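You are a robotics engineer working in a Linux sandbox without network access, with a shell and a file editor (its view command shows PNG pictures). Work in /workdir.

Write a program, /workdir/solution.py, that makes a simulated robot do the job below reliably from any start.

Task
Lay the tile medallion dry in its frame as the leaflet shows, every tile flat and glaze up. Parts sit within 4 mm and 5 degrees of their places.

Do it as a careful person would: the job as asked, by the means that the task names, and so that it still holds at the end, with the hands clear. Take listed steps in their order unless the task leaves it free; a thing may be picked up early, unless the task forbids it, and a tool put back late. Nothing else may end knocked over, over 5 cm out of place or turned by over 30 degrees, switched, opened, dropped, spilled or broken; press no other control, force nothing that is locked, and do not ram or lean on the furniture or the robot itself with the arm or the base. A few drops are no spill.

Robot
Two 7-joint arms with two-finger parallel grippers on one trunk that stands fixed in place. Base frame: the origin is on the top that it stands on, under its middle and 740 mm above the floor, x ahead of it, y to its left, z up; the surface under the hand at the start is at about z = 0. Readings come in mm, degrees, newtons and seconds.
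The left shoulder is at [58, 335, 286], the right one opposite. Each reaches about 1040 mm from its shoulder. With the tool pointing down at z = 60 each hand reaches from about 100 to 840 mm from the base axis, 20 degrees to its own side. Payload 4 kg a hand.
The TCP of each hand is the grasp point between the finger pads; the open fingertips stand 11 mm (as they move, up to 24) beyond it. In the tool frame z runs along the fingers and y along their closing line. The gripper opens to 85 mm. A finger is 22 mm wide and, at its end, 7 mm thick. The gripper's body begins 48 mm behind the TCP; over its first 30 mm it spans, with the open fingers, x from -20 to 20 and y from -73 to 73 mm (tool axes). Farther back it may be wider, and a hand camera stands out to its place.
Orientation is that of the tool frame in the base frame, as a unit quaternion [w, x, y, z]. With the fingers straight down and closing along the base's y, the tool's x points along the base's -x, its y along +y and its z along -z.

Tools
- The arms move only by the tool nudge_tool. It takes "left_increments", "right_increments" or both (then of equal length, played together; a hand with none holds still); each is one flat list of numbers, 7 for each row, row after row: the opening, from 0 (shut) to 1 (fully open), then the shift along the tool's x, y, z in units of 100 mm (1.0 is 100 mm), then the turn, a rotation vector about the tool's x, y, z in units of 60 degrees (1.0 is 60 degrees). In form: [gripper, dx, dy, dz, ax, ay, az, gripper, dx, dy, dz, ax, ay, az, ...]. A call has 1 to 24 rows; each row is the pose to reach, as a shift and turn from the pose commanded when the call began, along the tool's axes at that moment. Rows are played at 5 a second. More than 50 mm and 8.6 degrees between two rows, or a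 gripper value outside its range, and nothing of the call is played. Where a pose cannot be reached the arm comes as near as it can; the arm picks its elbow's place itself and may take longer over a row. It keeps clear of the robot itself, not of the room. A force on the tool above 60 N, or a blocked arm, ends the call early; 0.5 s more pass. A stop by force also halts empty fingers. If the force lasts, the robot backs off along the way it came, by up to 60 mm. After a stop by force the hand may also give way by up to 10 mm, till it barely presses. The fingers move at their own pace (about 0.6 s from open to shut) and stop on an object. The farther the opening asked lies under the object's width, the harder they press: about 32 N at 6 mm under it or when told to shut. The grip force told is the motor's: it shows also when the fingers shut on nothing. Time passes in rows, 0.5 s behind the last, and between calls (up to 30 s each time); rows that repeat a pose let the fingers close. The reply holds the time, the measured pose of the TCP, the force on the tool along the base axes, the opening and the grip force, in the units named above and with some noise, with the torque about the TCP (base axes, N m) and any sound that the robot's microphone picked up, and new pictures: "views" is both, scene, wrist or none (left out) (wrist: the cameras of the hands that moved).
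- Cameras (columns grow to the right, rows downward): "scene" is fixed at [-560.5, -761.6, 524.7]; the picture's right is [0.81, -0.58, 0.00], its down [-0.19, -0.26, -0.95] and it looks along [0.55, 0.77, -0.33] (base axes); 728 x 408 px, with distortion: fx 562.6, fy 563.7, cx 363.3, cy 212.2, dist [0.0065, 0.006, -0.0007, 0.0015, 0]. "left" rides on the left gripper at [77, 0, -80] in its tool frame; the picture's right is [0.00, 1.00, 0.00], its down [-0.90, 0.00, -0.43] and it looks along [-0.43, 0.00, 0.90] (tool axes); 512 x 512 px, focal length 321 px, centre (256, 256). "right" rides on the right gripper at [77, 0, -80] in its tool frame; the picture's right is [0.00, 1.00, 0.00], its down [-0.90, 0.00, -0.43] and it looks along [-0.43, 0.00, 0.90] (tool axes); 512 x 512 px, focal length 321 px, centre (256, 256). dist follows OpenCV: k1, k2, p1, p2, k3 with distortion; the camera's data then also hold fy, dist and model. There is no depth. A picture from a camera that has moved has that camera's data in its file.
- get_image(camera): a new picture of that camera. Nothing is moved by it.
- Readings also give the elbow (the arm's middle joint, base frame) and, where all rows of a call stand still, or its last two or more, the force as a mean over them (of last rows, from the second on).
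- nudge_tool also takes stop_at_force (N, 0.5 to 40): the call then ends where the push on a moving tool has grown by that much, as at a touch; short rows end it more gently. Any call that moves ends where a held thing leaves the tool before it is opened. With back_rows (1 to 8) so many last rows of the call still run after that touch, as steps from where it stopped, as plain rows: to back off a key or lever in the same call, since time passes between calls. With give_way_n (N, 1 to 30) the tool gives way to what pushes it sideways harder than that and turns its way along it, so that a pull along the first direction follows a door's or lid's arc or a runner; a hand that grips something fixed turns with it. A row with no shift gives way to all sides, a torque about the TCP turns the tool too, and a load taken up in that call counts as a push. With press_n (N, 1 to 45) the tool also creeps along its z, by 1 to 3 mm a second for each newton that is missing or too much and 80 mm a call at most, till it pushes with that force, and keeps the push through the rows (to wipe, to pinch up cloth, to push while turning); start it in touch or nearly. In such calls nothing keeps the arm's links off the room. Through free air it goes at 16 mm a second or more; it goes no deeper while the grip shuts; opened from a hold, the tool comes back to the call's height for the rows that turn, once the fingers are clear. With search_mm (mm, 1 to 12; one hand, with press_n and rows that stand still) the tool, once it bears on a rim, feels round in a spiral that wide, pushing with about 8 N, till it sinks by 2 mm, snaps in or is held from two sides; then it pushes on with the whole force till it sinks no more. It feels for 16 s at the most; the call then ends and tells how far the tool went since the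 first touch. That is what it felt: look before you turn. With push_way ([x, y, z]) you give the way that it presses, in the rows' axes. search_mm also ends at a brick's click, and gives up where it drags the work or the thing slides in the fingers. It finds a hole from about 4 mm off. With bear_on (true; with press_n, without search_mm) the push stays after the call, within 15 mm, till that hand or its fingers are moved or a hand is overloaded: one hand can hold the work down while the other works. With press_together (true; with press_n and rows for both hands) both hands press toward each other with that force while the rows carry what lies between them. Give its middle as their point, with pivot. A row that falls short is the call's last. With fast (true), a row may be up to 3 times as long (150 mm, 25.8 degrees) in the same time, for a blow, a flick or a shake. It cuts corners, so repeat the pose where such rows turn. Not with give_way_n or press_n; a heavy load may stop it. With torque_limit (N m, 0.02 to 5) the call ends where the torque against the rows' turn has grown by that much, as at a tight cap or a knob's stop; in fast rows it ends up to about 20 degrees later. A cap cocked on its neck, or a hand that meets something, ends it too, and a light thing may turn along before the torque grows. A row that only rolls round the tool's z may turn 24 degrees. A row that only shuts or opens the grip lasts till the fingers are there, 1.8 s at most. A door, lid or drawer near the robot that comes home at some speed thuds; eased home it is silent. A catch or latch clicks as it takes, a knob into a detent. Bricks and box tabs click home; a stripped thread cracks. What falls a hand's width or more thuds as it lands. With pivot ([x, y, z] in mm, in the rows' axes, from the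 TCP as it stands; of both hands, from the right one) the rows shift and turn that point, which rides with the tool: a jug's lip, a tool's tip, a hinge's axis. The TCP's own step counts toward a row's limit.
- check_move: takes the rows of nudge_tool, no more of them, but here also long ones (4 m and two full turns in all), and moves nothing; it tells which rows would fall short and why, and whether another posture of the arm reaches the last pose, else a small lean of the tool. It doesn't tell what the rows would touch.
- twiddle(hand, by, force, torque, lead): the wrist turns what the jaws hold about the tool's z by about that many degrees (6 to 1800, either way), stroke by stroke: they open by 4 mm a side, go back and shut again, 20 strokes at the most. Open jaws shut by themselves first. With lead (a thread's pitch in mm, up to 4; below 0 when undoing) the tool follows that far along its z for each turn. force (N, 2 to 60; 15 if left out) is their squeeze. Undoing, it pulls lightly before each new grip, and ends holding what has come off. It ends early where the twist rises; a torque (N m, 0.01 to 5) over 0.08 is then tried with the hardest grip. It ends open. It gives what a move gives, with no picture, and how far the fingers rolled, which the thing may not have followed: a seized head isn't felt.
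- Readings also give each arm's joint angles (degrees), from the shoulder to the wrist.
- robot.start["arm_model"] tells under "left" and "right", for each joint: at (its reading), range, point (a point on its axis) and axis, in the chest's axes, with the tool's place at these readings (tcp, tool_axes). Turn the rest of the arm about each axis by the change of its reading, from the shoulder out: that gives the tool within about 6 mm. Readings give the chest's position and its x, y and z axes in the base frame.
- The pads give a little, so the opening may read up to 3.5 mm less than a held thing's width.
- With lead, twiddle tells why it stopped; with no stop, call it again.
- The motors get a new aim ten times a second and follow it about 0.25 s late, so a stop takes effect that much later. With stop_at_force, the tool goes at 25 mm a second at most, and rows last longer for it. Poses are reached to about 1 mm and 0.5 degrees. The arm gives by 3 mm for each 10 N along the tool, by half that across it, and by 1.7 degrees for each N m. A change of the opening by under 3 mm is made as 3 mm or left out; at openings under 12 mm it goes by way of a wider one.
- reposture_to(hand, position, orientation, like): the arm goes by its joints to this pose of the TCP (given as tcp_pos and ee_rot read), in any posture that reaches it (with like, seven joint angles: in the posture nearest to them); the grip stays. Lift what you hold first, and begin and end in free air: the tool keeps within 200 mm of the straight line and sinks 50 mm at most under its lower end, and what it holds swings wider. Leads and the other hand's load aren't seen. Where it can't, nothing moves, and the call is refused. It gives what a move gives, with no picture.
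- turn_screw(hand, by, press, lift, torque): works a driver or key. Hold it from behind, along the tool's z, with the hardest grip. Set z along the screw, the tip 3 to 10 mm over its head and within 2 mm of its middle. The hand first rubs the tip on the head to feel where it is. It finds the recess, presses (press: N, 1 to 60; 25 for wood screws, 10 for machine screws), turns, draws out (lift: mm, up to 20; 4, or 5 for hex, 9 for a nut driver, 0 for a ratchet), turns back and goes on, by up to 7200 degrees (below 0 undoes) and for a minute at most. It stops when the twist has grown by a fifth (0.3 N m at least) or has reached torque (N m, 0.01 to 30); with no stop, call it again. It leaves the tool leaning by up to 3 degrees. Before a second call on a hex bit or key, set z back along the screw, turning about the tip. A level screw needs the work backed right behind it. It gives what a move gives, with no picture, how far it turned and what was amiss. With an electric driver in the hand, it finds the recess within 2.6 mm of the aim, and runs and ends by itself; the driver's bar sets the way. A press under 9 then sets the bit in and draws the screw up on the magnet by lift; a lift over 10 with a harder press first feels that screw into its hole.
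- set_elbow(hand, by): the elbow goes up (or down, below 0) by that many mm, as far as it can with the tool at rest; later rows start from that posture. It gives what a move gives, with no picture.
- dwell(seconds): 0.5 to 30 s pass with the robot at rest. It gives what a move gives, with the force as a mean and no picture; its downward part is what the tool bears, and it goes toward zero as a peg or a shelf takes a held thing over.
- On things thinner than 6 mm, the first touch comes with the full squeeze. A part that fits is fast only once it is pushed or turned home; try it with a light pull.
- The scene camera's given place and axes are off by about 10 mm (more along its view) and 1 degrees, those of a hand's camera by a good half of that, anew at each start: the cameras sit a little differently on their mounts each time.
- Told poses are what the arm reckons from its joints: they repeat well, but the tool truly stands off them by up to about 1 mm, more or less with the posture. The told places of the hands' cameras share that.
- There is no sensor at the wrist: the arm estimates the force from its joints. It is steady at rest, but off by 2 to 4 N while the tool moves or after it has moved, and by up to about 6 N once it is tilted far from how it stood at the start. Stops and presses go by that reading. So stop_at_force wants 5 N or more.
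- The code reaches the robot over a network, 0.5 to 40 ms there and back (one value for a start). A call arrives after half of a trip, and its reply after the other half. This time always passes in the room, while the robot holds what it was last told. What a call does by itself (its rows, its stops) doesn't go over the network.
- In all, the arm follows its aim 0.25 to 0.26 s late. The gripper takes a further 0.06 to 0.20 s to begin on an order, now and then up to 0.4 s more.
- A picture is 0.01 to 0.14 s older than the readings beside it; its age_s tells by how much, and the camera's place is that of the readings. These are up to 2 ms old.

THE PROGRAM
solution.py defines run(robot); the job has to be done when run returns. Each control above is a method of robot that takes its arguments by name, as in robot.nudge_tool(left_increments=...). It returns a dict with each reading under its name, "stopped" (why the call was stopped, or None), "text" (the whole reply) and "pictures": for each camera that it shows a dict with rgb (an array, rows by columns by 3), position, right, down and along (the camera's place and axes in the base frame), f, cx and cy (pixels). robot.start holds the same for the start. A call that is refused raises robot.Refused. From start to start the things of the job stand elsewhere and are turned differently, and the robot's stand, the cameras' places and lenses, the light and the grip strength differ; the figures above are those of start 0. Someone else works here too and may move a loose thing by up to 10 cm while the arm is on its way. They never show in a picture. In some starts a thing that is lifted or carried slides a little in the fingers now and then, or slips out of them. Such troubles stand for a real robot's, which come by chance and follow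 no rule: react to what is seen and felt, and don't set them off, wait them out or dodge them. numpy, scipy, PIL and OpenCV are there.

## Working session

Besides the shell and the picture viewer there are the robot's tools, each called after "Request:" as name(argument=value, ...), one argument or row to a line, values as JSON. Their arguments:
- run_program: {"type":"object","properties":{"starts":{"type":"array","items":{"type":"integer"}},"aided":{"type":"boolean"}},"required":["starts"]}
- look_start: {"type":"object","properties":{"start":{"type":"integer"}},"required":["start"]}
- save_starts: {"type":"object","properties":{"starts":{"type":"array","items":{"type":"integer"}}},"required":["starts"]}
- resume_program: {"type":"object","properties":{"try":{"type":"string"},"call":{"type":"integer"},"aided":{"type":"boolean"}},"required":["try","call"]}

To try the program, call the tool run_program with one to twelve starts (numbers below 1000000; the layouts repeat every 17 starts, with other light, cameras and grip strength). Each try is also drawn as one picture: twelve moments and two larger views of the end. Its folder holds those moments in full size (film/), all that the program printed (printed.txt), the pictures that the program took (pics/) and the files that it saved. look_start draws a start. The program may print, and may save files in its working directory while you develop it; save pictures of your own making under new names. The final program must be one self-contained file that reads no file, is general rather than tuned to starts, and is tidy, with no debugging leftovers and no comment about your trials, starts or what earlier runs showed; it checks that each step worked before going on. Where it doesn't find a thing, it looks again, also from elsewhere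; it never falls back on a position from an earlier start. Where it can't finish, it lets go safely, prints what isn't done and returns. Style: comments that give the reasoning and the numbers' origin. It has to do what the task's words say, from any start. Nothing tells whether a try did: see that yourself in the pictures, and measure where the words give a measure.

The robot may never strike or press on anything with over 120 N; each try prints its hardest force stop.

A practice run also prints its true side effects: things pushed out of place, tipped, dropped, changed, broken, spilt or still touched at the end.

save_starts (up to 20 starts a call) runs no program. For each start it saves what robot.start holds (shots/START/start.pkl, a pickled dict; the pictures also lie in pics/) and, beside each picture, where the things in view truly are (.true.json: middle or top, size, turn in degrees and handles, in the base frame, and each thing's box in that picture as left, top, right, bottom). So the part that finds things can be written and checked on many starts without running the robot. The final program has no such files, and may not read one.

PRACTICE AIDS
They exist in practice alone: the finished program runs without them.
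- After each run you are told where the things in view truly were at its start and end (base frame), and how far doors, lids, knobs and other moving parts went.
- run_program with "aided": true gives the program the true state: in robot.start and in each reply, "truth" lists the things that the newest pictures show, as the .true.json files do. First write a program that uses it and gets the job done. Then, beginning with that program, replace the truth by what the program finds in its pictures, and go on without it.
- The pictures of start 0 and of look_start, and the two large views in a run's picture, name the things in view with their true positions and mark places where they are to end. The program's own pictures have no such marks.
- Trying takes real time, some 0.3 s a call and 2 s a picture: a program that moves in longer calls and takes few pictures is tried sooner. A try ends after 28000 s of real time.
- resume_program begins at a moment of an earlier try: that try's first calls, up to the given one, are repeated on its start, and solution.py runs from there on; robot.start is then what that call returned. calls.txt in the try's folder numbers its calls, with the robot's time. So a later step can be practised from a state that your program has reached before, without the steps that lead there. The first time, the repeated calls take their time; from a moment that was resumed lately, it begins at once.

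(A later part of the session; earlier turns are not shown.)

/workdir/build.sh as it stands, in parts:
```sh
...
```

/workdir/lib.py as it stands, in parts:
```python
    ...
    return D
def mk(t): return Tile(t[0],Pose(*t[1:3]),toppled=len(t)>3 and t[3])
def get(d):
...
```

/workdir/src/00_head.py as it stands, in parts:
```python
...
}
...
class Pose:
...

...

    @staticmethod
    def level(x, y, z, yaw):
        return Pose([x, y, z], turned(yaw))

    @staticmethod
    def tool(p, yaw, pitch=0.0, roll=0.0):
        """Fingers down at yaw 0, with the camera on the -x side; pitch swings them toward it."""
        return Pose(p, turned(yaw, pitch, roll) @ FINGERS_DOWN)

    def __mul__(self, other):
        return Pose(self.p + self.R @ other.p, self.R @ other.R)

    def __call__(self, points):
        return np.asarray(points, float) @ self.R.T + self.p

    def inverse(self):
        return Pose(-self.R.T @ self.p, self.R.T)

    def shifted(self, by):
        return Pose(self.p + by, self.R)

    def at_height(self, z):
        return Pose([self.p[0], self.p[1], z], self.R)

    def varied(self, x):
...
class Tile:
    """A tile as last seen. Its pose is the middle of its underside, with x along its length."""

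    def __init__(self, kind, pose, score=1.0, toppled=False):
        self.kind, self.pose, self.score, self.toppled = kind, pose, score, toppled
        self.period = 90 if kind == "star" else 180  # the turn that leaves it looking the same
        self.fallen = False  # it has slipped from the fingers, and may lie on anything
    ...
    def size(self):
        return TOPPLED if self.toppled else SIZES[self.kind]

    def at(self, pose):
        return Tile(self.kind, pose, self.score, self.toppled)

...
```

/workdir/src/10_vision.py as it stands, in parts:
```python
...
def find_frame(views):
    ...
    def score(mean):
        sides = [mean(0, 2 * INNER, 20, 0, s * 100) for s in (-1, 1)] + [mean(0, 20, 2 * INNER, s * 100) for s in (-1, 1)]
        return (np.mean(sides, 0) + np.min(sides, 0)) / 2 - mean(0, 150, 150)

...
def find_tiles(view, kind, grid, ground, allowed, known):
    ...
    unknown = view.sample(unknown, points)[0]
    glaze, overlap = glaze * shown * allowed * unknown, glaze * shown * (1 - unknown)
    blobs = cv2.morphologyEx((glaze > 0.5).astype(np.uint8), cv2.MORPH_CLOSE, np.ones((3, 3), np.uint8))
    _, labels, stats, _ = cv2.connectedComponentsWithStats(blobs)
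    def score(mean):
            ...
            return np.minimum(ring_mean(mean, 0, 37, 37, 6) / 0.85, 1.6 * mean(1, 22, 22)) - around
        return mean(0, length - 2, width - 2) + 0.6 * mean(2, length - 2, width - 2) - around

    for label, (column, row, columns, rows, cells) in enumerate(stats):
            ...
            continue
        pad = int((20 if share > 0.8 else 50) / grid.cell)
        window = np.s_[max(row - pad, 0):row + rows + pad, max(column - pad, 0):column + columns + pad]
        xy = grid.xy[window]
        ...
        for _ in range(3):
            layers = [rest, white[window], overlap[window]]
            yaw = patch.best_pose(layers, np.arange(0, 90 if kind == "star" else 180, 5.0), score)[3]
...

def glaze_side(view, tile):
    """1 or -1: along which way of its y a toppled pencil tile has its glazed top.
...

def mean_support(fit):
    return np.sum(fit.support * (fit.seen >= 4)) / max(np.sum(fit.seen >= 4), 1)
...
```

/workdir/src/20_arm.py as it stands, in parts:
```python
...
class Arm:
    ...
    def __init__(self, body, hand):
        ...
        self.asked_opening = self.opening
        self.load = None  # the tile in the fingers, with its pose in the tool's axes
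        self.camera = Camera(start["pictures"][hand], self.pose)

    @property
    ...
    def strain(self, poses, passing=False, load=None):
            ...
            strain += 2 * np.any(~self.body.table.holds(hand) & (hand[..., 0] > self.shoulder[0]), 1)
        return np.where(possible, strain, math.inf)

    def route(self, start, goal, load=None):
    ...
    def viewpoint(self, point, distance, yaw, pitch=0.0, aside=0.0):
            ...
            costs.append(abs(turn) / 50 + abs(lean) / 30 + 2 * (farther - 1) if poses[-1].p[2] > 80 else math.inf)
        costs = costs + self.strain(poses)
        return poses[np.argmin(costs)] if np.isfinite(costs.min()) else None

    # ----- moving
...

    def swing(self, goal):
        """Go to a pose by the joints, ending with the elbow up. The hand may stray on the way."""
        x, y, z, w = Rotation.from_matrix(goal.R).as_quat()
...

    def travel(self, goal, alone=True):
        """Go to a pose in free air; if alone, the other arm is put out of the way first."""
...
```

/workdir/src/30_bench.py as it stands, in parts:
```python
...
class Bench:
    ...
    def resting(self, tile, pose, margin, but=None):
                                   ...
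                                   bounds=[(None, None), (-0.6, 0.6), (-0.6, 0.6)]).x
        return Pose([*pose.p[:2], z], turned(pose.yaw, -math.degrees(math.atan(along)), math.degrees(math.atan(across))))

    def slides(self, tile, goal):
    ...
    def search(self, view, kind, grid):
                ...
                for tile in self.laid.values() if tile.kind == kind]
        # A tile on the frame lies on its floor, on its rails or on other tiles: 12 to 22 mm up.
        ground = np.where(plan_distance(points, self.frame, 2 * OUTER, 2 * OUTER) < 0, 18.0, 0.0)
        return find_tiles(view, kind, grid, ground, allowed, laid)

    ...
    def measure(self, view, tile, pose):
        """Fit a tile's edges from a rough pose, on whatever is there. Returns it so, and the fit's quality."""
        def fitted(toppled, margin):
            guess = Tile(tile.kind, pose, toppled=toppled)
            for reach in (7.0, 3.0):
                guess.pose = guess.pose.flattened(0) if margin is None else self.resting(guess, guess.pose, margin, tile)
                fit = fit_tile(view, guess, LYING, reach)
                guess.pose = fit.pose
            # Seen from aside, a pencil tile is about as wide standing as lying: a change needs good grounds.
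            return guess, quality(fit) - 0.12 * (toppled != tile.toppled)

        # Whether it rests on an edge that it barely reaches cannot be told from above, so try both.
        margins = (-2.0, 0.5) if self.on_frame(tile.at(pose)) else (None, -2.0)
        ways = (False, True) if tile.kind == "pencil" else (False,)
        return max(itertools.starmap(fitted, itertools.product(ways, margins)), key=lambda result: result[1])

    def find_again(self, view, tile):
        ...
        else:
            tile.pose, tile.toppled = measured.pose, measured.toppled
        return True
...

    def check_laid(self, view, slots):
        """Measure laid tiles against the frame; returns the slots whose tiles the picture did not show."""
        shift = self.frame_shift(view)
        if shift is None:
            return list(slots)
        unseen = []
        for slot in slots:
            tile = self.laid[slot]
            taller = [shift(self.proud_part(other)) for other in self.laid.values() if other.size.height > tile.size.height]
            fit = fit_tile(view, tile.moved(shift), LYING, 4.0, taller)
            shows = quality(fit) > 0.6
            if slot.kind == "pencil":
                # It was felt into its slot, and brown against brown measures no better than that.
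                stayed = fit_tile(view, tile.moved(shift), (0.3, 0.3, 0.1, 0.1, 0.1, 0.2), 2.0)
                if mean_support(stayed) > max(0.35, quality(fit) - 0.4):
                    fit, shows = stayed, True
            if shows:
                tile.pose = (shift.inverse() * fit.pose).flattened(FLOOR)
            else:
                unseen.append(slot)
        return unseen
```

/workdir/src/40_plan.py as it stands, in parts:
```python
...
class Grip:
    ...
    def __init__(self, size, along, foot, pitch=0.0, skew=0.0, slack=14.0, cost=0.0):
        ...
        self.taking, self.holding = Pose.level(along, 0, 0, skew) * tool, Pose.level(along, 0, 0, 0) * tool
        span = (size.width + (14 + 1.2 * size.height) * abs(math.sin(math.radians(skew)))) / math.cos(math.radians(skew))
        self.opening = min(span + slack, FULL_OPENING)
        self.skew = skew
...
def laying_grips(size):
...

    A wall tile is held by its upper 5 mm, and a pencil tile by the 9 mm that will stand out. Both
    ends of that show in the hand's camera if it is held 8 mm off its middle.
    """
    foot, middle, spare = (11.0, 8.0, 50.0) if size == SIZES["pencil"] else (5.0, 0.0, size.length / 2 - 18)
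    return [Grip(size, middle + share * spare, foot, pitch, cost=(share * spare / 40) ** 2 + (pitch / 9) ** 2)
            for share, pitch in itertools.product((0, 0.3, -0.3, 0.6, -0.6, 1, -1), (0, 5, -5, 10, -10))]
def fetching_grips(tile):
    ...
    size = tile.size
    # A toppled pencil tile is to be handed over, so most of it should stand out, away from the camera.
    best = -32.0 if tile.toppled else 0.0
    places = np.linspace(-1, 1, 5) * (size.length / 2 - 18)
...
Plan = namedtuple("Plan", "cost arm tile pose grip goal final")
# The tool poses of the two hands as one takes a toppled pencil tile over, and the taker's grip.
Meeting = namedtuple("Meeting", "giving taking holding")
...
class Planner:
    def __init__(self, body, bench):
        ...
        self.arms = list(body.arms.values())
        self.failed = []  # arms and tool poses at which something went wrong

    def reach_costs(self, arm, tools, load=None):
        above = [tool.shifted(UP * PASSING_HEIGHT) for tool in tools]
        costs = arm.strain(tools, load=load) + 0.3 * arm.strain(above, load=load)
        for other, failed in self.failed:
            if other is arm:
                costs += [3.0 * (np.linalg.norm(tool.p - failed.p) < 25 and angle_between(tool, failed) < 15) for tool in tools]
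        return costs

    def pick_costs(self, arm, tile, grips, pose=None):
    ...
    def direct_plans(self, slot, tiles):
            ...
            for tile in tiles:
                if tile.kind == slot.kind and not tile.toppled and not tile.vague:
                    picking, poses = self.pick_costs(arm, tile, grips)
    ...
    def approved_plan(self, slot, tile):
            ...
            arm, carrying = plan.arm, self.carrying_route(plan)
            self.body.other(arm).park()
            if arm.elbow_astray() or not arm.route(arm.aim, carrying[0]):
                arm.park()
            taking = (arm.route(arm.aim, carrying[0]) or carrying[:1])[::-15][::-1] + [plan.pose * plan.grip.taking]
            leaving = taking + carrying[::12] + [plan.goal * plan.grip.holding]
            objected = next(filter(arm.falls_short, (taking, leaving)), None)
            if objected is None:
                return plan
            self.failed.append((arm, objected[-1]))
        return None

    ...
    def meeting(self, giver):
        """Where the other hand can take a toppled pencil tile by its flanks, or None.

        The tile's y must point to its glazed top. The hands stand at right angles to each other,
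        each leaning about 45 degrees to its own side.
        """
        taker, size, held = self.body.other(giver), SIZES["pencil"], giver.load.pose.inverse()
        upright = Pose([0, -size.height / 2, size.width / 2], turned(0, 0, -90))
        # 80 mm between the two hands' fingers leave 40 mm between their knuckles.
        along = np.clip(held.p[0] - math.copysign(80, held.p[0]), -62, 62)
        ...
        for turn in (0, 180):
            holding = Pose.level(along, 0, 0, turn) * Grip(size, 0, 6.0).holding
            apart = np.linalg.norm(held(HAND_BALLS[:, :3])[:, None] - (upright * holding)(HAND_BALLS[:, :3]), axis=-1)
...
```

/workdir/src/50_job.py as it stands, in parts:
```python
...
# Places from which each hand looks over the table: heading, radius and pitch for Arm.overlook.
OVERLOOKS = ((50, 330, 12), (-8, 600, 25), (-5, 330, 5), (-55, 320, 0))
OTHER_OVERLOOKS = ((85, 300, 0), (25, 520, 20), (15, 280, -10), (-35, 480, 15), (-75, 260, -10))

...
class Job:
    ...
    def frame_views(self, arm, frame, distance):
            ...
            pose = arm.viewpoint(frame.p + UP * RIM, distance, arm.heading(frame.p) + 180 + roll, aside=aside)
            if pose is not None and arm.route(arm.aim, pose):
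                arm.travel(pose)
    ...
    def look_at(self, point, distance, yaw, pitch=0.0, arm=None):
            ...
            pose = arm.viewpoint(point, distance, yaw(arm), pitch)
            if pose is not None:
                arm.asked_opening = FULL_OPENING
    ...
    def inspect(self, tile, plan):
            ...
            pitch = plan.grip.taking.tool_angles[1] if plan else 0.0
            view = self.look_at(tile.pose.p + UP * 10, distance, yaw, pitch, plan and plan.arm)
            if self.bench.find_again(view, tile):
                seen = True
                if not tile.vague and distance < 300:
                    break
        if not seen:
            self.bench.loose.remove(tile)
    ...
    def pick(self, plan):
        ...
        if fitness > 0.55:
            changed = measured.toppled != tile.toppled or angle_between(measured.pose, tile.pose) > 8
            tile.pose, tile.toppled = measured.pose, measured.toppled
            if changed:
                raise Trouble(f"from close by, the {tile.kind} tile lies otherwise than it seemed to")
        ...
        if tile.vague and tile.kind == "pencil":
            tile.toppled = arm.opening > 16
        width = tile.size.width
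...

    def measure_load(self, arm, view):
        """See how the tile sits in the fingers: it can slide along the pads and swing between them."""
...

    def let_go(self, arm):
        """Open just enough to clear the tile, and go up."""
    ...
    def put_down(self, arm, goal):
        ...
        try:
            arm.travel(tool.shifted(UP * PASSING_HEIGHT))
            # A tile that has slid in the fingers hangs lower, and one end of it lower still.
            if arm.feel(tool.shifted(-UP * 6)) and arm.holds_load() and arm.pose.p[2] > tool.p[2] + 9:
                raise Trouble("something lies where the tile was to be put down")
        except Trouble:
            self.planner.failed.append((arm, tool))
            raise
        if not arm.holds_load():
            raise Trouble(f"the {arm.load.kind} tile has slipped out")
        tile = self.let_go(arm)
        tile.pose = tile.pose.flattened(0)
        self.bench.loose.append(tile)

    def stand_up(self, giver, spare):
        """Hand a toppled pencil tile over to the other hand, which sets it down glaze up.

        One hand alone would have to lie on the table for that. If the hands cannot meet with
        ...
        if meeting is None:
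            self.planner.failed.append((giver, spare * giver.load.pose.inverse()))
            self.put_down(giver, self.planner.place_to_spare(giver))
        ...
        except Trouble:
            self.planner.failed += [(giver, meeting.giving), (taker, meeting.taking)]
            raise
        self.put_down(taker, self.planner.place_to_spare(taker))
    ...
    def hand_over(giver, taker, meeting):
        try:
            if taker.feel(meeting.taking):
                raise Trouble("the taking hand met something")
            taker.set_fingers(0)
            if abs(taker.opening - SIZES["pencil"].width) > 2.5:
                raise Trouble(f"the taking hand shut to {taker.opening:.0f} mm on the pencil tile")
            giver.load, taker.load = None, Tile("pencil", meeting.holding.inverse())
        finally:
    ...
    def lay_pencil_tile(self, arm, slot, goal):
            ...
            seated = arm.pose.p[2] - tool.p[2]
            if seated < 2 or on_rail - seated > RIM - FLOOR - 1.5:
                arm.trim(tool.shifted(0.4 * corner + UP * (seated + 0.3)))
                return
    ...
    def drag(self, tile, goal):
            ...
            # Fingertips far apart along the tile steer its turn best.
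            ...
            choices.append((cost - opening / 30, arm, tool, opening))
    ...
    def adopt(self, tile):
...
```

View /workdir/v/a.png

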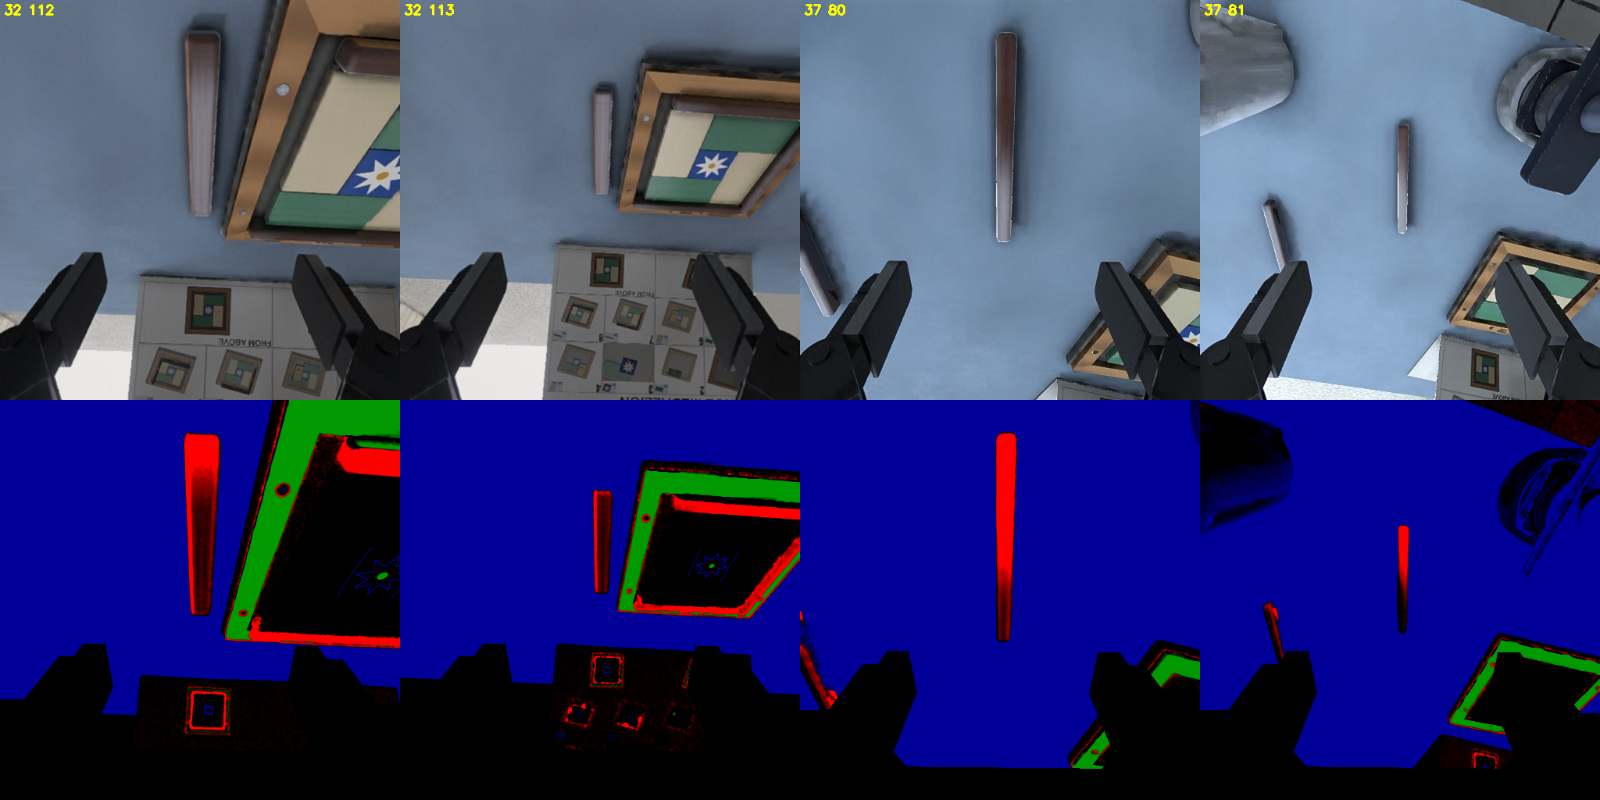

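```bash
cd /workdir && mkdir -p old/src2 && cp src/* old/src2/ && cat > patch1.py <<'E'
import re
def sub(f,a,b,n=1):
    s=open(f).read()
    assert s.count(a)==n,(f,a,s.count(a))
    open(f,'w').write(s.replace(a,b))
H,V,A,B,P,J=[f'src/{n}.py' for n in '00_head 10_vision 20_arm 30_bench 40_plan 50_job'.split()]

# ---- head
sub(H,'''    """A tile as last seen. Its pose is the middle of its underside, with x along its length."""

    def __init__(self, kind, pose, score=1.0, toppled=False):
        self.kind, self.pose, self.score, self.toppled = kind, pose, score, toppled
''','''    """A tile as last seen. Its pose is the middle of the face that it lies on, with x along its length.

    A pencil tile that has fallen may have rolled: roll is 90 on its side and 180 with its glaze down.
    """

    def __init__(self, kind, pose, score=1.0, roll=0):
        self.kind, self.pose, self.score, self.roll = kind, pose, score, roll
''')
sub(H,"TOPPLED if self.toppled else","TOPPLED if self.roll == 90 else")
sub(H,"self.score, self.toppled)","self.score, self.roll)")

# ---- vision
sub(V,'''    glaze, overlap = glaze * shown * allowed * unknown, glaze * shown * (1 - unknown)
''','''    # Glare can wash out most of a tile's colour, but on the bare table it still stands out.
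    glare = (1 - view.sample(view.classes()["table"], points)[0]) * (1 - glaze) * shown * (ground == 0)
    glaze, overlap = glaze * shown * allowed * unknown, glaze * shown * (1 - unknown)
''')
sub(V,'''        return mean(0, length - 2, width - 2) + 0.6 * mean(2, length - 2, width - 2) - around
''','''        washed = np.maximum(mean(3, length - 2, width - 2) - ring_mean(mean, 3, length + 4, width + 6, 8), 0)
        return mean(0, length - 2, width - 2) + 0.6 * (mean(2, length - 2, width - 2) + washed) - around
''')
sub(V,"layers = [rest, white[window], overlap[window]]","layers = [rest, white[window], overlap[window], glare[window]]")
s=open(V).read(); i=s.index('def glaze_side'); j=s.index('def mean_support')
s=s[:i]+'''def clay_tint(view, tile, ys):
    """How yellow the yellowest of some lines along a pencil tile's upper face is.

    Green less blue, which glare leaves alone, is up to 5 for the glaze and from 13 for bare clay.
    """
    x, y = np.meshgrid(np.arange(-78, 78, 2.0), ys)
    rgb, shown = view.sample(view.rgb, tile.pose(np.dstack([x, y, np.full(x.shape, tile.size.height - 1.5)])))
    tints = np.max((rgb[..., 1] - rgb[..., 2]) * shown, 0)[shown[len(ys) // 2]]
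    return np.median(tints) if len(tints) else 0.0


def shows_underside(view, tile):
    return tile.kind == "pencil" and clay_tint(view, tile, [0.0]) > 9


def glaze_side(view, tile):
    """1 or -1: along which way of its y a toppled pencil tile has its top. Its foot's 2 mm are bare."""
    foot = np.arange(7.0, 11.0, 0.5)
    return 1 if clay_tint(view, tile, -foot) > clay_tint(view, tile, foot) else -1


'''+s[j:]
open(V,'w').write(s)

# ---- arm
sub(A,'''        self.load = None  # the tile in the fingers, with its pose in the tool's axes
''','''        self.load = None  # the tile in the fingers, with its pose in the tool's axes
        self.shunned = []  # tool poses at which something went wrong
''')
sub(A,'''        costs = costs + self.strain(poses)
        return poses[np.argmin(costs)] if np.isfinite(costs.min()) else None
''','''        costs = costs + self.strain(poses)
        return next(filter(self.can_visit, [poses[i] for i in np.argsort(costs)[:6] if np.isfinite(costs[i])]), None)
''')
sub(A,'''        return np.where(possible, strain, math.inf)
''','''        for bad in self.shunned:
            strain += [3 * (np.linalg.norm(pose.p - bad.p) < 25 and angle_between(pose, bad) < 15) for pose in poses]
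        return np.where(possible, strain, math.inf)
''')
sub(A,'''    def swing(self, goal):
''','''    def can_visit(self, goal, *onward):
        """Whether the empty hand can travel to goal and go on through more poses. The arms make ready for it."""
        self.body.other(self).park()
        track = self.set_out(goal)
        return track is not None and not self.falls_short(track[::15] + list(onward))

    def swing(self, goal):
''')
s=open(A).read(); i=s.index('    def travel(self')
s=s[:i]+'''    def set_out(self, goal):
        """Get to where a route to goal begins, and return that route or None."""
        self.clear_up()
        if self.load is None and self.elbow_astray():
            self.park()
        track = self.route(self.aim, goal, self.load)
        if track is None and self.load is None:
            self.park()
            track = self.route(self.aim, goal)
        return track

    def travel(self, goal, alone=True):
        """Go to a pose in free air; if alone, the other arm is put out of the way first."""
        if alone:
            self.body.other(self).park()
        try:
            track = self.set_out(goal)
            if track is None:
                raise Trouble(f"the {self.hand} arm has no way to {goal.p.round()}")
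            self.move(*track, stride=40.0 if self.load is None else 25.0)
        except Trouble:
            if self.holds_load():
                self.shunned.append(goal)
            raise
        if self.elbow_astray():
            self.body.call("set_elbow", hand=self.hand, by=300.0)
'''
open(A,'w').write(s)

# ---- bench
sub(B,'''        def fitted(toppled, margin):
            guess = Tile(tile.kind, pose, toppled=toppled)
''','''        def fitted(roll, margin):
            guess = Tile(tile.kind, pose, roll=roll)
''')
sub(B,'''            # Seen from aside, a pencil tile is about as wide standing as lying: a change needs good grounds.
            return guess, quality(fit) - 0.12 * (toppled != tile.toppled)
''','''            if shows_underside(view, guess):
                guess.roll = 180
            # Seen from aside, a pencil tile is about as wide standing as lying: a change needs good grounds.
            return guess, quality(fit) - 0.12 * (roll != tile.roll % 180)
''')
sub(B,'''        ways = (False, True) if tile.kind == "pencil" else (False,)
        return max(itertools.starmap(fitted, itertools.product(ways, margins)), key=lambda result: result[1])
''','''        rolls = (0, 90) if tile.kind == "pencil" else (0,)
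        return max(itertools.starmap(fitted, itertools.product(rolls, margins)), key=lambda result: result[1])
''')
sub(B,"tile.pose, tile.toppled = measured.pose, measured.toppled","tile.pose, tile.roll = measured.pose, measured.roll")
sub(B,'''        # A tile on the frame lies on its floor, on its rails or on other tiles: 12 to 22 mm up.
        ground = np.where(plan_distance(points, self.frame, 2 * OUTER, 2 * OUTER) < 0, 18.0, 0.0)
''','''        # A tile on the frame lies on its floor, on its rails or on other tiles: 12 to 22 mm up.
        ground = np.where(plan_distance(points, self.frame, 2 * BOARD, 2 * BOARD) < 0, 18.0, 0.0)
''')
s=open(B).read(); i=s.index('    def check_laid')
s=s[:i]+'''    def check_laid(self, view, slots):
        """Measure laid tiles against the frame; returns the slots whose tiles did not show flat and glaze up."""
        shift = self.frame_shift(view)
        if shift is None:
            return list(slots)
        unseen = []
        for slot in slots:
            tile = self.laid[slot].moved(shift)
            taller = [shift(self.proud_part(other)) for other in self.laid.values()
                      if other.size.height > tile.size.height]
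            fit = fit_tile(view, tile, LYING, 4.0, taller)
            shows = quality(fit) > 0.6
            if slot.kind == "pencil":
                # It was felt into its slot, and brown against brown measures no better than that.
                stayed = fit_tile(view, tile, (0.3, 0.3, 0.1, 0.1, 0.1, 0.2), 2.0)
                if mean_support(stayed) > max(0.35, quality(fit) - 0.4):
                    fit, shows = stayed, True
                shows &= not shows_underside(view, tile.at(fit.pose))
            else:
                # Perched on a neighbour or a rail, a corner is 8 to 10 mm high, which perspective shows.
                free = fit_tile(view, tile.at(fit.pose), (3, 3, 3, 6, 6, 3), 4.0, taller)
                shows &= tile.at(free.pose).corners()[:, 2].max() < FLOOR + tile.size.height + 4.5
            if shows:
                self.laid[slot].pose = (shift.inverse() * fit.pose).flattened(FLOOR)
            else:
                unseen.append(slot)
        return unseen


'''
open(B,'w').write(s)

# ---- plan
sub(P,'''    A wall tile is held by its upper 5 mm, and a pencil tile by the 9 mm that will stand out. Both
    ends of that show in the hand's camera if it is held 8 mm off its middle.
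    """
    foot, middle, spare = (11.0, 8.0, 50.0)''','''    A wall tile is held by its upper 5 mm, and a pencil tile by the 9 mm that will stand out. Both
    ends of that show in the hand's camera if it is held 8 mm off its middle; from more than 40 mm
    off, the hand would not feel the far end stay on a rail.
    """
    foot, middle, spare = (11.0, 8.0, 32.0)''')
sub(P,'''    # A toppled pencil tile is to be handed over, so most of it should stand out, away from the camera.
    best = -32.0 if tile.toppled else 0.0''','''    # A rolled pencil tile is to be handed over, so most of it should stand out, away from the camera.
    best = -32.0 if tile.roll else 0.0''')
sub(P,"as one takes a toppled pencil tile over","as one takes a rolled pencil tile over")
sub(P,'''        self.failed = []  # arms and tool poses at which something went wrong

    def reach_costs(self, arm, tools, load=None):
        above = [tool.shifted(UP * PASSING_HEIGHT) for tool in tools]
        costs = arm.strain(tools, load=load) + 0.3 * arm.strain(above, load=load)
        for other, failed in self.failed:
            if other is arm:
                costs += [3.0 * (np.linalg.norm(tool.p - failed.p) < 25 and angle_between(tool, failed) < 15) for tool in tools]
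        return costs
''','''
    @staticmethod
    def reach_costs(arm, tools, load=None):
        above = [tool.shifted(UP * PASSING_HEIGHT) for tool in tools]
        return arm.strain(tools, load=load) + 0.3 * arm.strain(above, load=load)
''')
sub(P,"not tile.toppled and not tile.vague","not tile.roll and not tile.vague")
sub(P,'''            self.body.other(arm).park()
            if arm.elbow_astray() or not arm.route(arm.aim, carrying[0]):
                arm.park()
            taking = (arm.route(arm.aim, carrying[0]) or carrying[:1])[::-15][::-1] + [plan.pose * plan.grip.taking]
            leaving = taking + carrying[::12] + [plan.goal * plan.grip.holding]
            objected = next(filter(arm.falls_short, (taking, leaving)), None)
            if objected is None:
                return plan
            self.failed.append((arm, objected[-1]))
''','''            taking, leaving = plan.pose * plan.grip.taking, plan.goal * plan.grip.holding
            if arm.can_visit(carrying[0], taking, *carrying[::12], leaving):
                return plan
            arm.shunned.append(leaving if arm.can_visit(carrying[0], taking) else taking)
''')
sub(P,'''        """Where the other hand can take a toppled pencil tile by its flanks, or None.

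        The tile's y must point to its glazed top. The hands stand at right angles to each other,
        each leaning about 45 degrees to its own side.
        """
        taker, size, held = self.body.other(giver), SIZES["pencil"], giver.load.pose.inverse()
        upright = Pose([0, -size.height / 2, size.width / 2], turned(0, 0, -90))
''','''        """Where the other hand can take a rolled pencil tile by its two free faces, or None.

        What was the tile's y will then point up. The hands stand at right angles to each other,
        each leaning about 45 degrees to its own side.
        """
        taker, held = self.body.other(giver), giver.load.pose.inverse()
        size = SIZES["pencil"] if giver.load.roll == 90 else TOPPLED
        upright = Pose([0, -size.height / 2, size.width / 2], turned(0, 0, -90))
''')
sub(P,"Grip(size, 0, 6.0).holding","Grip(size, 0, 0.3 * size.height).holding")

# ---- job
sub(J,'''OVERLOOKS = ((50, 330, 12), (-8, 600, 25), (-5, 330, 5), (-55, 320, 0))
OTHER_OVERLOOKS = ((85, 300, 0), ''','''# A wall may stand beside the table, so no hand goes much farther aside than it does at the start.
OVERLOOKS = ((50, 280, 18), (-8, 600, 25), (-5, 330, 5), (-55, 320, 0))
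OTHER_OVERLOOKS = ((62, 240, 10), ''')
sub(J,"if pose is not None and arm.route(arm.aim, pose):","if pose is not None:")
sub(J,'''            view = self.look_at(tile.pose.p + UP * 10, distance, yaw, pitch, plan and plan.arm)
            if self.bench.find_again(view, tile):
                seen = True
                if not tile.vague and distance < 300:
                    break
''','''            expected = tile.pose.p
            view = self.look_at(expected + UP * 10, distance, yaw, pitch, plan and plan.arm)
            if self.bench.find_again(view, tile):
                seen = True
                # Only near the middle of a close picture is a tile sure to show whole.
                if not tile.vague and distance < 300 and np.linalg.norm(tile.pose.p - expected) < 30:
                    break
''')
sub(J,'''            changed = measured.toppled != tile.toppled or angle_between(measured.pose, tile.pose) > 8
            tile.pose, tile.toppled = measured.pose, measured.toppled
''','''            changed = measured.roll != tile.roll or angle_between(measured.pose, tile.pose) > 8
            tile.pose, tile.roll = measured.pose, measured.roll
''')
sub(J,"tile.toppled = arm.opening > 16","tile.roll = 90 if arm.opening > 16 else 0")
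s=open(J).read(); i=s.index('    def measure_load'); j=s.index('    def let_go')
s=s[:i]+'''    @staticmethod
    def measure_load(arm, view):
        """See how the tile sits in the fingers: it can slide down the pads and swing between them."""
        load = arm.load
        if not arm.holds_load():
            raise Trouble(f"the {load.kind} tile has slipped out")
        # The pads centre it. A wall tile's crisp edges also show what the camera is still off by.
        aside = 0.05 if load.kind == "pencil" else 0.6
        fits = [fit_tile(view, load.moved(view.tool), (3, aside, 0.3, 0.05, 0.3, aside), 4.0)]
        if quality(fits[0]) < 0.75 or fits[0].support[0::2][fits[0].seen[0::2] >= 4].min(initial=1) < 0.5:
            tips = Pose([0, 0, tip_reach(arm.opening)], np.eye(3))
            starts = [view.tool * tips.varied([along, 0, down, 0, swing, 0]) * tips.inverse()
                      for swing in (0, 5, -5, 12, -12, 20, -20) for along in (0, 7, -7) for down in (0, 3)]
            fits += [fit_tile(view, load.moved(start), (4, aside, 1.5, 0.05, 4, aside), 4.0) for start in starts]
        if load.kind == "pencil":
            # Its dull ends are easily mixed up with the rails' edges, so only a swing that shows clearly,
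            # with both ends in view, is believed. One that goes unseen evens out as it is felt down.
            fits = [fit for fit in fits[1:] if quality(fit) > 0.85 and fit.seen.min() >= 4]
        elif max(map(quality, fits)) < 0.45:
            raise Trouble(f"the {load.kind} tile does not show in the fingers as it should")
        if fits:
            load.pose = view.tool.inverse() * max(fits, key=lambda fit: round(quality(fit), 1)).pose

'''+s[j:]
open(J,'w').write(s)
sub(J,"    def let_go(self, arm):","    @staticmethod\n    def let_go(arm):")
sub(J,'''        try:
            arm.travel(tool.shifted(UP * PASSING_HEIGHT))
            # A tile that has slid in the fingers hangs lower, and one end of it lower still.
            if arm.feel(tool.shifted(-UP * 6)) and arm.holds_load() and arm.pose.p[2] > tool.p[2] + 9:
                raise Trouble("something lies where the tile was to be put down")
        except Trouble:
            self.planner.failed.append((arm, tool))
            raise
        if not arm.holds_load():
            raise Trouble(f"the {arm.load.kind} tile has slipped out")
''','''        arm.travel(tool.shifted(UP * PASSING_HEIGHT))
        arm.feel(tool.shifted(-UP * 6))
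        if not arm.holds_load():
            raise Trouble(f"the {arm.load.kind} tile has slipped out")
        # A tile that has slid in the fingers hangs lower, and one end of it lower still.
        if arm.pose.p[2] > tool.p[2] + 9:
            arm.shunned.append(tool)
            raise Trouble("something lies where the tile was to be put down")
''')
sub(J,'''        """Hand a toppled pencil tile over to the other hand, which sets it down glaze up.
''','''        """Hand a rolled pencil tile over to the other hand, which sets it down rolled back by a quarter.
''')
sub(J,"    def stand_up(self, giver, spare):","    def roll_back(self, giver, spare):")
sub(J,"self.planner.failed.append((giver, spare * giver.load.pose.inverse()))","giver.shunned.append(spare * giver.load.pose.inverse())")
sub(J,'''            self.planner.failed += [(giver, meeting.giving), (taker, meeting.taking)]
''','''            giver.shunned.append(meeting.giving)
            taker.shunned.append(meeting.taking)
''')
sub(J,'''        try:
            if taker.feel(meeting.taking):''','''        taken = Tile("pencil", meeting.holding.inverse(), roll=giver.load.roll - 90)
        try:
            if taker.feel(meeting.taking):''')
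sub(J,'abs(taker.opening - SIZES["pencil"].width)','abs(taker.opening - taken.size.width)')
sub(J,'giver.load, taker.load = None, Tile("pencil", meeting.holding.inverse())','giver.load, taker.load = None, taken')
sub(J,'''            if seated < 2 or on_rail - seated > RIM - FLOOR - 1.5:
''','''            # With one end still on a rail, the grip would stay 2 mm high at least.
            if seated < 1.2 or on_rail - seated > RIM - FLOOR - 1.2:
''')
sub(J,"planner.failed.append((plan.arm, plan.pose * plan.grip.taking))","plan.arm.shunned.append(plan.pose * plan.grip.taking)")
sub(J,'''        elif tile.toppled and not tile.vague:
            self.stand_up(plan.arm, plan.goal)''','''        elif tile.roll and not tile.vague:
            self.roll_back(plan.arm, plan.goal)''')
sub(J,'''            opening = min((tile.size.length if turn % 180 else tile.size.width) - 25, 60) if tile.kind != "pencil" or turn % 180 else 0
            tool = tile.pose.flattened(tile.pose.p[2]).spun(turn) * Pose(UP * (tile.size.height + tip_reach(opening)), FINGERS_DOWN)
''','''            opening = float(np.clip((tile.size.length if turn % 180 else tile.size.width) - 25, 0, 60))
            height = tile.pose.p[2] + tile.size.height + tip_reach(opening)
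            tool = Pose.tool([*tile.pose.p[:2], height], tile.pose.yaw + turn)
''')
D='src/dev.py'
s=open(D).read().replace("t.toppled)\nJOB","t.roll)\nJOB").replace("t.vague or t.toppled or","t.vague or t.roll or").replace("'TOPPLED'*int(t.toppled)","f'ROLL{t.roll}'*int(t.roll>0)")
s=s.replace("real_run=run","after(Arm,'can_visit',lambda r,a,*g:r or log('  OBJECTED',a.hand,g[0].p,g[-1].p,len(g)))\nreal_run=run")
s=s.replace("        b=JOB[0].bench\n        pickle","        log('END',[(t['name'][:7],t['tilt']) for t in SPY[0].truth or [] if t.get('tilt')])\n        pickle")
open(D,'w').write(s)
s=open('lib.py').read().replace("toppled=len(t)>3 and t[3])","roll=0 if len(t)<4 else 90 if t[3] is True or t[3] is np.True_ else int(t[3]))"); open('lib.py','w').write(s)
E
python3 patch1.py && grep -n "toppled\|\.failed" src/*.py; sh build.sh src/dev.py src/drop.py; awk 'length>120{print FILENAME": "FNR": "length}' src/[0-5]*.py
```

```text
src/10_vision.py:429:    """1 or -1: along which way of its y a toppled pencil tile has its top. Its foot's 2 mm are bare."""
2134 solution.py
src/10_vision.py: 185: 122
src/30_bench.py: 50: 121
src/30_bench.py: 98: 121
src/40_plan.py: 20: 121
src/50_job.py: 446: 126
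```

```bash
cd /workdir && cat > patch2.py <<'E'
exec(open('patch1.py').read().split('# ---- head')[0])
sub(A,'''            if self.holds_load():
                self.shunned.append(goal)
''','''            self.shunned.append(goal)
''')
sub(A,'''        for bad in self.shunned:
            strain += [3 * (np.linalg.norm(pose.p - bad.p) < 25 and angle_between(pose, bad) < 15) for pose in poses]
''','''        for pose in self.shunned:
            strain += 3 * (np.linalg.norm(hand - pose(HAND_BALLS[:, :3]), axis=-1).mean(1) < 28)
''')
sub(V,'''        sides = [mean(0, 2 * INNER, 20, 0, s * 100) for s in (-1, 1)] + [mean(0, 20, 2 * INNER, s * 100) for s in (-1, 1)]
''','''        sides = ([mean(0, 2 * INNER, 20, 0, s * 100) for s in (-1, 1)]
                 + [mean(0, 20, 2 * INNER, s * 100) for s in (-1, 1)])
''')
sub(B,'''        return Pose([*pose.p[:2], z], turned(pose.yaw, -math.degrees(math.atan(along)), math.degrees(math.atan(across))))
''','''        return Pose([*pose.p[:2], z], turned(pose.yaw, *np.degrees(np.arctan([-along, across]))))
''')
sub(B,'''                guess.pose = guess.pose.flattened(0) if margin is None else self.resting(guess, guess.pose, margin, tile)
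''','''                guess.pose = guess.pose.flattened(0)
                if margin is not None:
                    guess.pose = self.resting(guess, guess.pose, margin, tile)
''')
sub(P,'''        span = (size.width + (14 + 1.2 * size.height) * abs(math.sin(math.radians(skew)))) / math.cos(math.radians(skew))
''','''        askew = math.radians(abs(skew))
        span = (size.width + (14 + 1.2 * size.height) * math.sin(askew)) / math.cos(askew)
''')
sub(J,'''                distance, turn = tile.offset(self.bench.place(slot))
                if slot.kind == tile.kind and distance < 70 and turn < 20 and self.bench.slides(tile, self.bench.place(slot)):
''','''                place = self.bench.place(slot)
                distance, turn = tile.offset(place)
                if slot.kind == tile.kind and distance < 70 and turn < 20 and self.bench.slides(tile, place):
''')
E
python3 patch2.py; cat >> src/drop.py <<'E'
_gs=glaze_side
def glaze_side(view,tile):
    r=_gs(view,tile)
    if tile.roll==90 and not DROPS.get('flip') and DROPS['rng'].random()<0.6: DROPS['flip']=1; log('  FLIP for practice'); return -r
    return r
E
sh build.sh src/dev.py src/drop.py
cat > t_find.py <<'E'
exec(open('/workdir/lib.py').read())
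import collections
# re-run find_again on the inspect views: nearest loose tile to the picture's aim
C=collections.Counter()
for path in sorted(glob.glob('runs/012_start*')):
    D=load_run(path)
    for i,d in enumerate(D):
        if not d['frame'] or d['load'] or d['opening']<80 or not d['loose']: continue
        v=get(d); b=v.bench
        ray=v.pose.R@[0,-0.2,1]; aim=v.pose.p+ray*(10-v.pose.p[2])/ray[2]
        t=min(b.loose,key=lambda t:np.linalg.norm((t.pose.p-aim)[:2]))
        if np.linalg.norm((t.pose.p-aim)[:2])>25 or t.kind!='pencil': continue
        ok=b.find_again(v,t)
        T=[x for x in d['truth'] if t.kind in x['name'] and not any(np.linalg.norm(l.pose.p+UP*10-x['centre'])<5 for l in b.laid.values())]
        x=min(T,key=lambda x:np.linalg.norm(np.array(x['centre'])-t.pose.p))
        e=np.linalg.norm((t.pose(UP*t.size.height/2)-x['centre'])[:2]); roll=round(x['tilt']/90)*90
        good=ok and not t.vague and e<4 and roll==t.roll
        C[(good,bool(ok),bool(t.vague))]+=1
        if not good: print(path[-7:],i,ok,'vague'*int(t.vague),t.roll,x['tilt'],f'err {e:.0f}',x['foot_top_z'],round(v.pose.p[2]))
print(C)
E
python3 t_find.py; python3 t_plan.py 2>&1 | cut -c1-260
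```

```text
2143 solution.py
start31 79 True vague 0 81 err 4 [0.0, 42.0] 234
17 n9 err12 min0.95 t11 | r0.9 r1.7(s302,-189 a-8 p-5 s0) r0.4 l4.5(Rg186,481 a-3 p-24 s0) r0.1 l1.9(c417,575 a-21 p-5 s0) r0.6 l1.8(p458,374 a-6 p-10 s0) l3.6(Rp88,-140 a0 p0 s0) r0.2 l2.1(p161,646 a-6 p-10 s0) t5
18 n9 err17 min0.98 t10 | l0.2 l0.5 l0.6 r0.4 l0.8 r0.4 r1.1 l1.1 l4.2(Rp189,482 a-4 p-24 s0) l0.4 t2
19 n9 err15 min0.95 t9 | l1.0 r0.4 r1.3 r1.5(g204,393 a21 p5 s0) l1.4 r0.5 l1.3 r1.8(p348,-273 a-4 p-5 s0) l1.8(p192,595 a-4 p-5 s0) t1
20 n9 err6 min0.99 t9 | l0.9 r0.2 r1.6(c152,-14 a-2 p-5 s0) l3.1(g226,605 a-23 p-10 s0) l6.5(Rc150,403 a-34 p-24 s0) r0.1 l0.8 r1.3 r2.0(p311,-284 a-13 p-5 s0) l1.3 t4
21 n9 err7 min0.97 t10 | l0.9 l0.2 r1.2 r1.2 l12.6(Rc153,-306 a6 p45 s-24) l0.5 l0.1 r1.2 r2.0(p337,-442 a-6 p-10 s0) l2.4(p297,341 a-6 p-10 s0) t3
22 n9 err11 min0.93 t9 | l0.1 r1.6(s52,82 a-8 p-5 s0) l0.2 l0.1 r0.2 l0.5 l0.5 l0.6 r1.4 t1
23 n9 err21 min0.98 t9 | r0.5 l0.2 l0.4 r1.4 l0.3 r0.2 l1.6(p330,403 a-4 p-5 s0) r3.4(p229,-458 a-28 p-10 s0) r3.4(p250,-381 a-28 p-10 s0) t5
24 n9 err17 min0.87 t8 | l0.3 r0.1 r0.2 r2.6(g792,-24 a35 p10 s0) l0.7 l0.3 r0.4 l0.6 l8.6(Rp915,157 a9 p45 s24) l0.3 t2
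25 n9 err8 min0.98 t8 | l0.4 l0.7 r0.4 l2.0(g293,475 a-13 p-10 s0) l0.6 r0.3 r0.7 r1.7(p336,-379 a-4 p-5 s0) l2.4(p299,368 a-6 p-10 s0) t1
26 n9 err11 min0.97 t8 | r0.8 r0.1 r1.0 r2.2(g212,423 a23 p10 s0) l1.9(c243,703 a-21 p-5 s0) r0.7 l1.6(p425,500 a-13 p-5 s0) r1.7(p316,-177 a-4 p-5 s0) l4.9(Rp157,537 a-4 p-24 s12) r0.1 t2
27 n9 err21 min0.94 t8 | r0.2 r0.5 r0.6 l2.2(g293,-164 a-13 p-10 s0) l4.7(Rc199,426 a-19 p-24 s0) r0.4 r1.1 l2.0(p384,403 a-6 p-10 s0) l2.5(p276,529 a-6 p-10 s0) l1.3 t2
28 n9 err9 min0.98 t8 | r0.5 r0.4 r0.8 l2.4(g483,366 a-13 p-10 s0) l1.9(c327,-329 a-11 p-5 s0) l0.7 l1.5 l2.8(p229,611 a-15 p-10 s0) r2.6(p290,425 a44 p10 s0) t1
29 n9 err8 min0.97 t8 | r1.4 l0.1 r0.2 l4.4(Rg794,265 a3 p24 s12) l0.1 l8.2(Rc945,194 a23 p45 s-12) l0.2 l0.1 l0.7 l1.4 r2.7(p777,31 a44 p10 s0) t3Traceback (most recent call last):
  File "/workdir/t_find.py", line 15, in <module>
    x=min(T,key=lambda x:np.linalg.norm(np.array(x['centre'])-t.pose.p))
ValueError: min() iterable argument is empty
```

```bash
cd /workdir && sed -i 's/^        x=min(T,key=lambda x:np.linalg.norm(np.array(x\[.centre.\])-t.pose.p))$/        if not T: continue\n&/' t_find.py && python3 t_find.py
```

```text
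start31 79 True vague 0 81 err 4 [0.0, 42.0] 234
start31 97 True vague 0 77 err 5 [0.0, 49.0] 231
start31 113 True vague 0 0 err 7 [32.0, 52.0] 238
start31 114 True vague 0 0 err 6 [32.0, 52.0] 336
start31 115 True vague 0 0 err 7 [32.0, 52.0] 241
start31 116 True vague 0 0 err 5 [32.0, 52.0] 281
start32 113 True vague 90 90 err 170 [0.0, 13.0] 273
start32 114 False  90 90 err 152 [0.0, 13.0] 199
start32 115 True  90 90 err 4 [0.0, 13.0] 231
start33 92 True  0 90 err 2 [0.0, 13.0] 249
start33 112 True  0 8 err 41 [19.0, 63.0] 249
start33 114 True vague 0 8 err 48 [19.0, 63.0] 234
start33 115 True vague 0 8 err 52 [19.0, 63.0] 360
start33 116 True vague 0 8 err 54 [19.0, 63.0] 234
start33 117 True vague 0 8 err 53 [19.0, 63.0] 272
start37 81 True vague 0 0 err 17 [0.0, 20.0] 324
start37 82 True vague 0 0 err 22 [0.0, 20.0] 199
start37 108 True vague 0 90 err 24 [0.0, 13.0] 233
start38 134 True vague 0 164 err 10 [0.0, 42.0] 226
start38 136 True vague 0 164 err 17 [0.0, 42.0] 215
Counter({(True, True, False): 65, (False, True, True): 16, (np.False_, True, False): 3, (False, False, False): 1})
```

```bash
cd /workdir && python3 - <<'E'
exec(open('/workdir/lib.py').read())
ims=[]
for s,i,c in ((37,81,(152,-125)),(37,82,(152,-125)),(37,108,(357,323)),(32,113,(309,-34)),(33,112,(240,27)),(33,92,None)):
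    D=load_run(str(s)); v=get(D[i]); b=v.bench
    c=np.array(c if c else v.tool.p[:2],float)
    f=b.search(v,'pencil',Grid(c-210,c+210,1.5)); im=v.im.copy()
    for t in f:
        m,q=b.measure(v,t,t.pose)
        print(s,i,pe(t.pose)[[0,1,3]],round(t.score,2),'->',pe(m.pose),m.roll,round(q,2))
        draw(im,v,t.corners()[1::2],(255,255,0)); draw(im,v,m.pose(tile_outline(m,v,False).points),(0,255,255))
    ims.append(label(im,f'{s} {i}'))
sheet(ims,3,'v/a.png')
E
```

```text
37 81 [ 135.04 -129.97   16.  ] 0.67 -> [ 140.34 -128.88   19.91   15.73    0.02   -0.  ] 0 0.8
37 82 [ 131.77 -131.45   15.  ] 0.6 -> [ 132.25 -131.     19.99   15.39    0.     -0.  ] 0 0.65
37 108 [335.52 312.4   19.  ] 0.41 -> [335.51 312.44  -0.    19.59  -0.     0.  ] 0 0.0
32 113 [391.09  96.    92.  ] 0.55 -> [385.44  98.78  31.11  89.98   0.34 -30.97] 90 0.61
33 112 [229.69 -25.06  80.  ] 0.27 -> [232.58 -28.15  47.64  80.52   0.     0.  ] 0 0.0
33 112 [247.76  73.9   79.  ] 0.69 -> [249.6   73.59  47.64  80.53  -0.    -0.  ] 0 0.0
33 92 [ 301.64 -186.38  168.  ] 0.82 -> [ 300.25 -188.1     0.02  168.13    0.     -0.  ] 0 0.7
```

View /workdir/v/a.png

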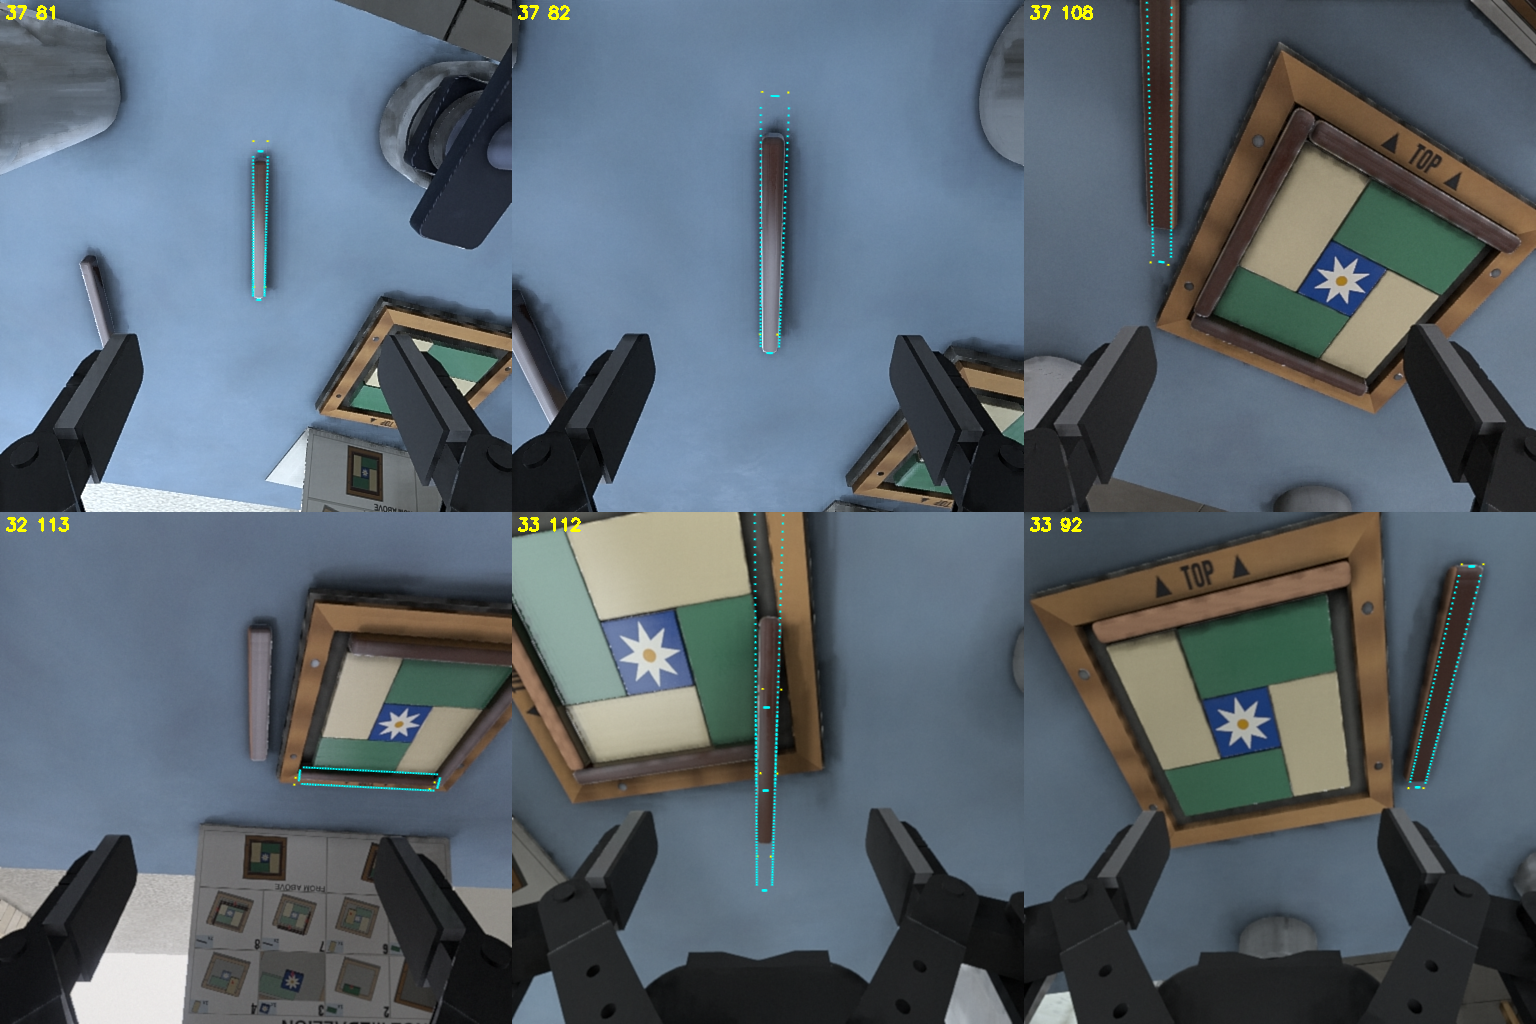

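```bash
cd /workdir && cat > patch3.py <<'E'
exec(open('patch1.py').read().split('# ---- head')[0])
sub(V,"        pad = int((20 if share > 0.8 else 50) / grid.cell)\n","        pad = int((20 + length * max(0.0, 1 - share)) / grid.cell)\n")
E
python3 patch3.py; sh build.sh src/dev.py src/drop.py; python3 t_find.py | tail -9; python3 t_plan.py 17 21 24 27 29 2>&1 | cut -c1-60
```

```text
2143 solution.py
start33 112 True  0 8 err 41 [19.0, 63.0] 249
start33 114 True vague 0 8 err 47 [19.0, 63.0] 234
start33 115 True vague 0 8 err 52 [19.0, 63.0] 360
start33 116 True vague 0 8 err 53 [19.0, 63.0] 234
start33 117 True vague 0 8 err 53 [19.0, 63.0] 272
start37 108 True vague 0 90 err 24 [0.0, 13.0] 233
start38 134 True vague 0 164 err 10 [0.0, 42.0] 226
start38 136 True vague 0 164 err 17 [0.0, 42.0] 215
Counter({(True, True, False): 67, (False, True, True): 14, (np.False_, True, False): 3, (False, False, False): 1})
17 n9 err12 min0.95 t9 | r0.9 r1.7(s307,-193 a-8 p-5 s0) r0.
21 n9 err7 min0.97 t9 | l0.9 l0.2 r1.2 r1.2 l12.6(Rc153,-306
24 n9 err17 min0.86 t9 | l0.3 r0.1 r0.2 r2.6(g792,-24 a35 p1
27 n9 err21 min0.94 t9 | r0.2 r0.5 r0.6 l2.2(g293,-164 a-13 
29 n9 err9 min0.97 t9 | r1.4 l0.1 r0.2 l4.4(Rg794,265 a3 p24
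```

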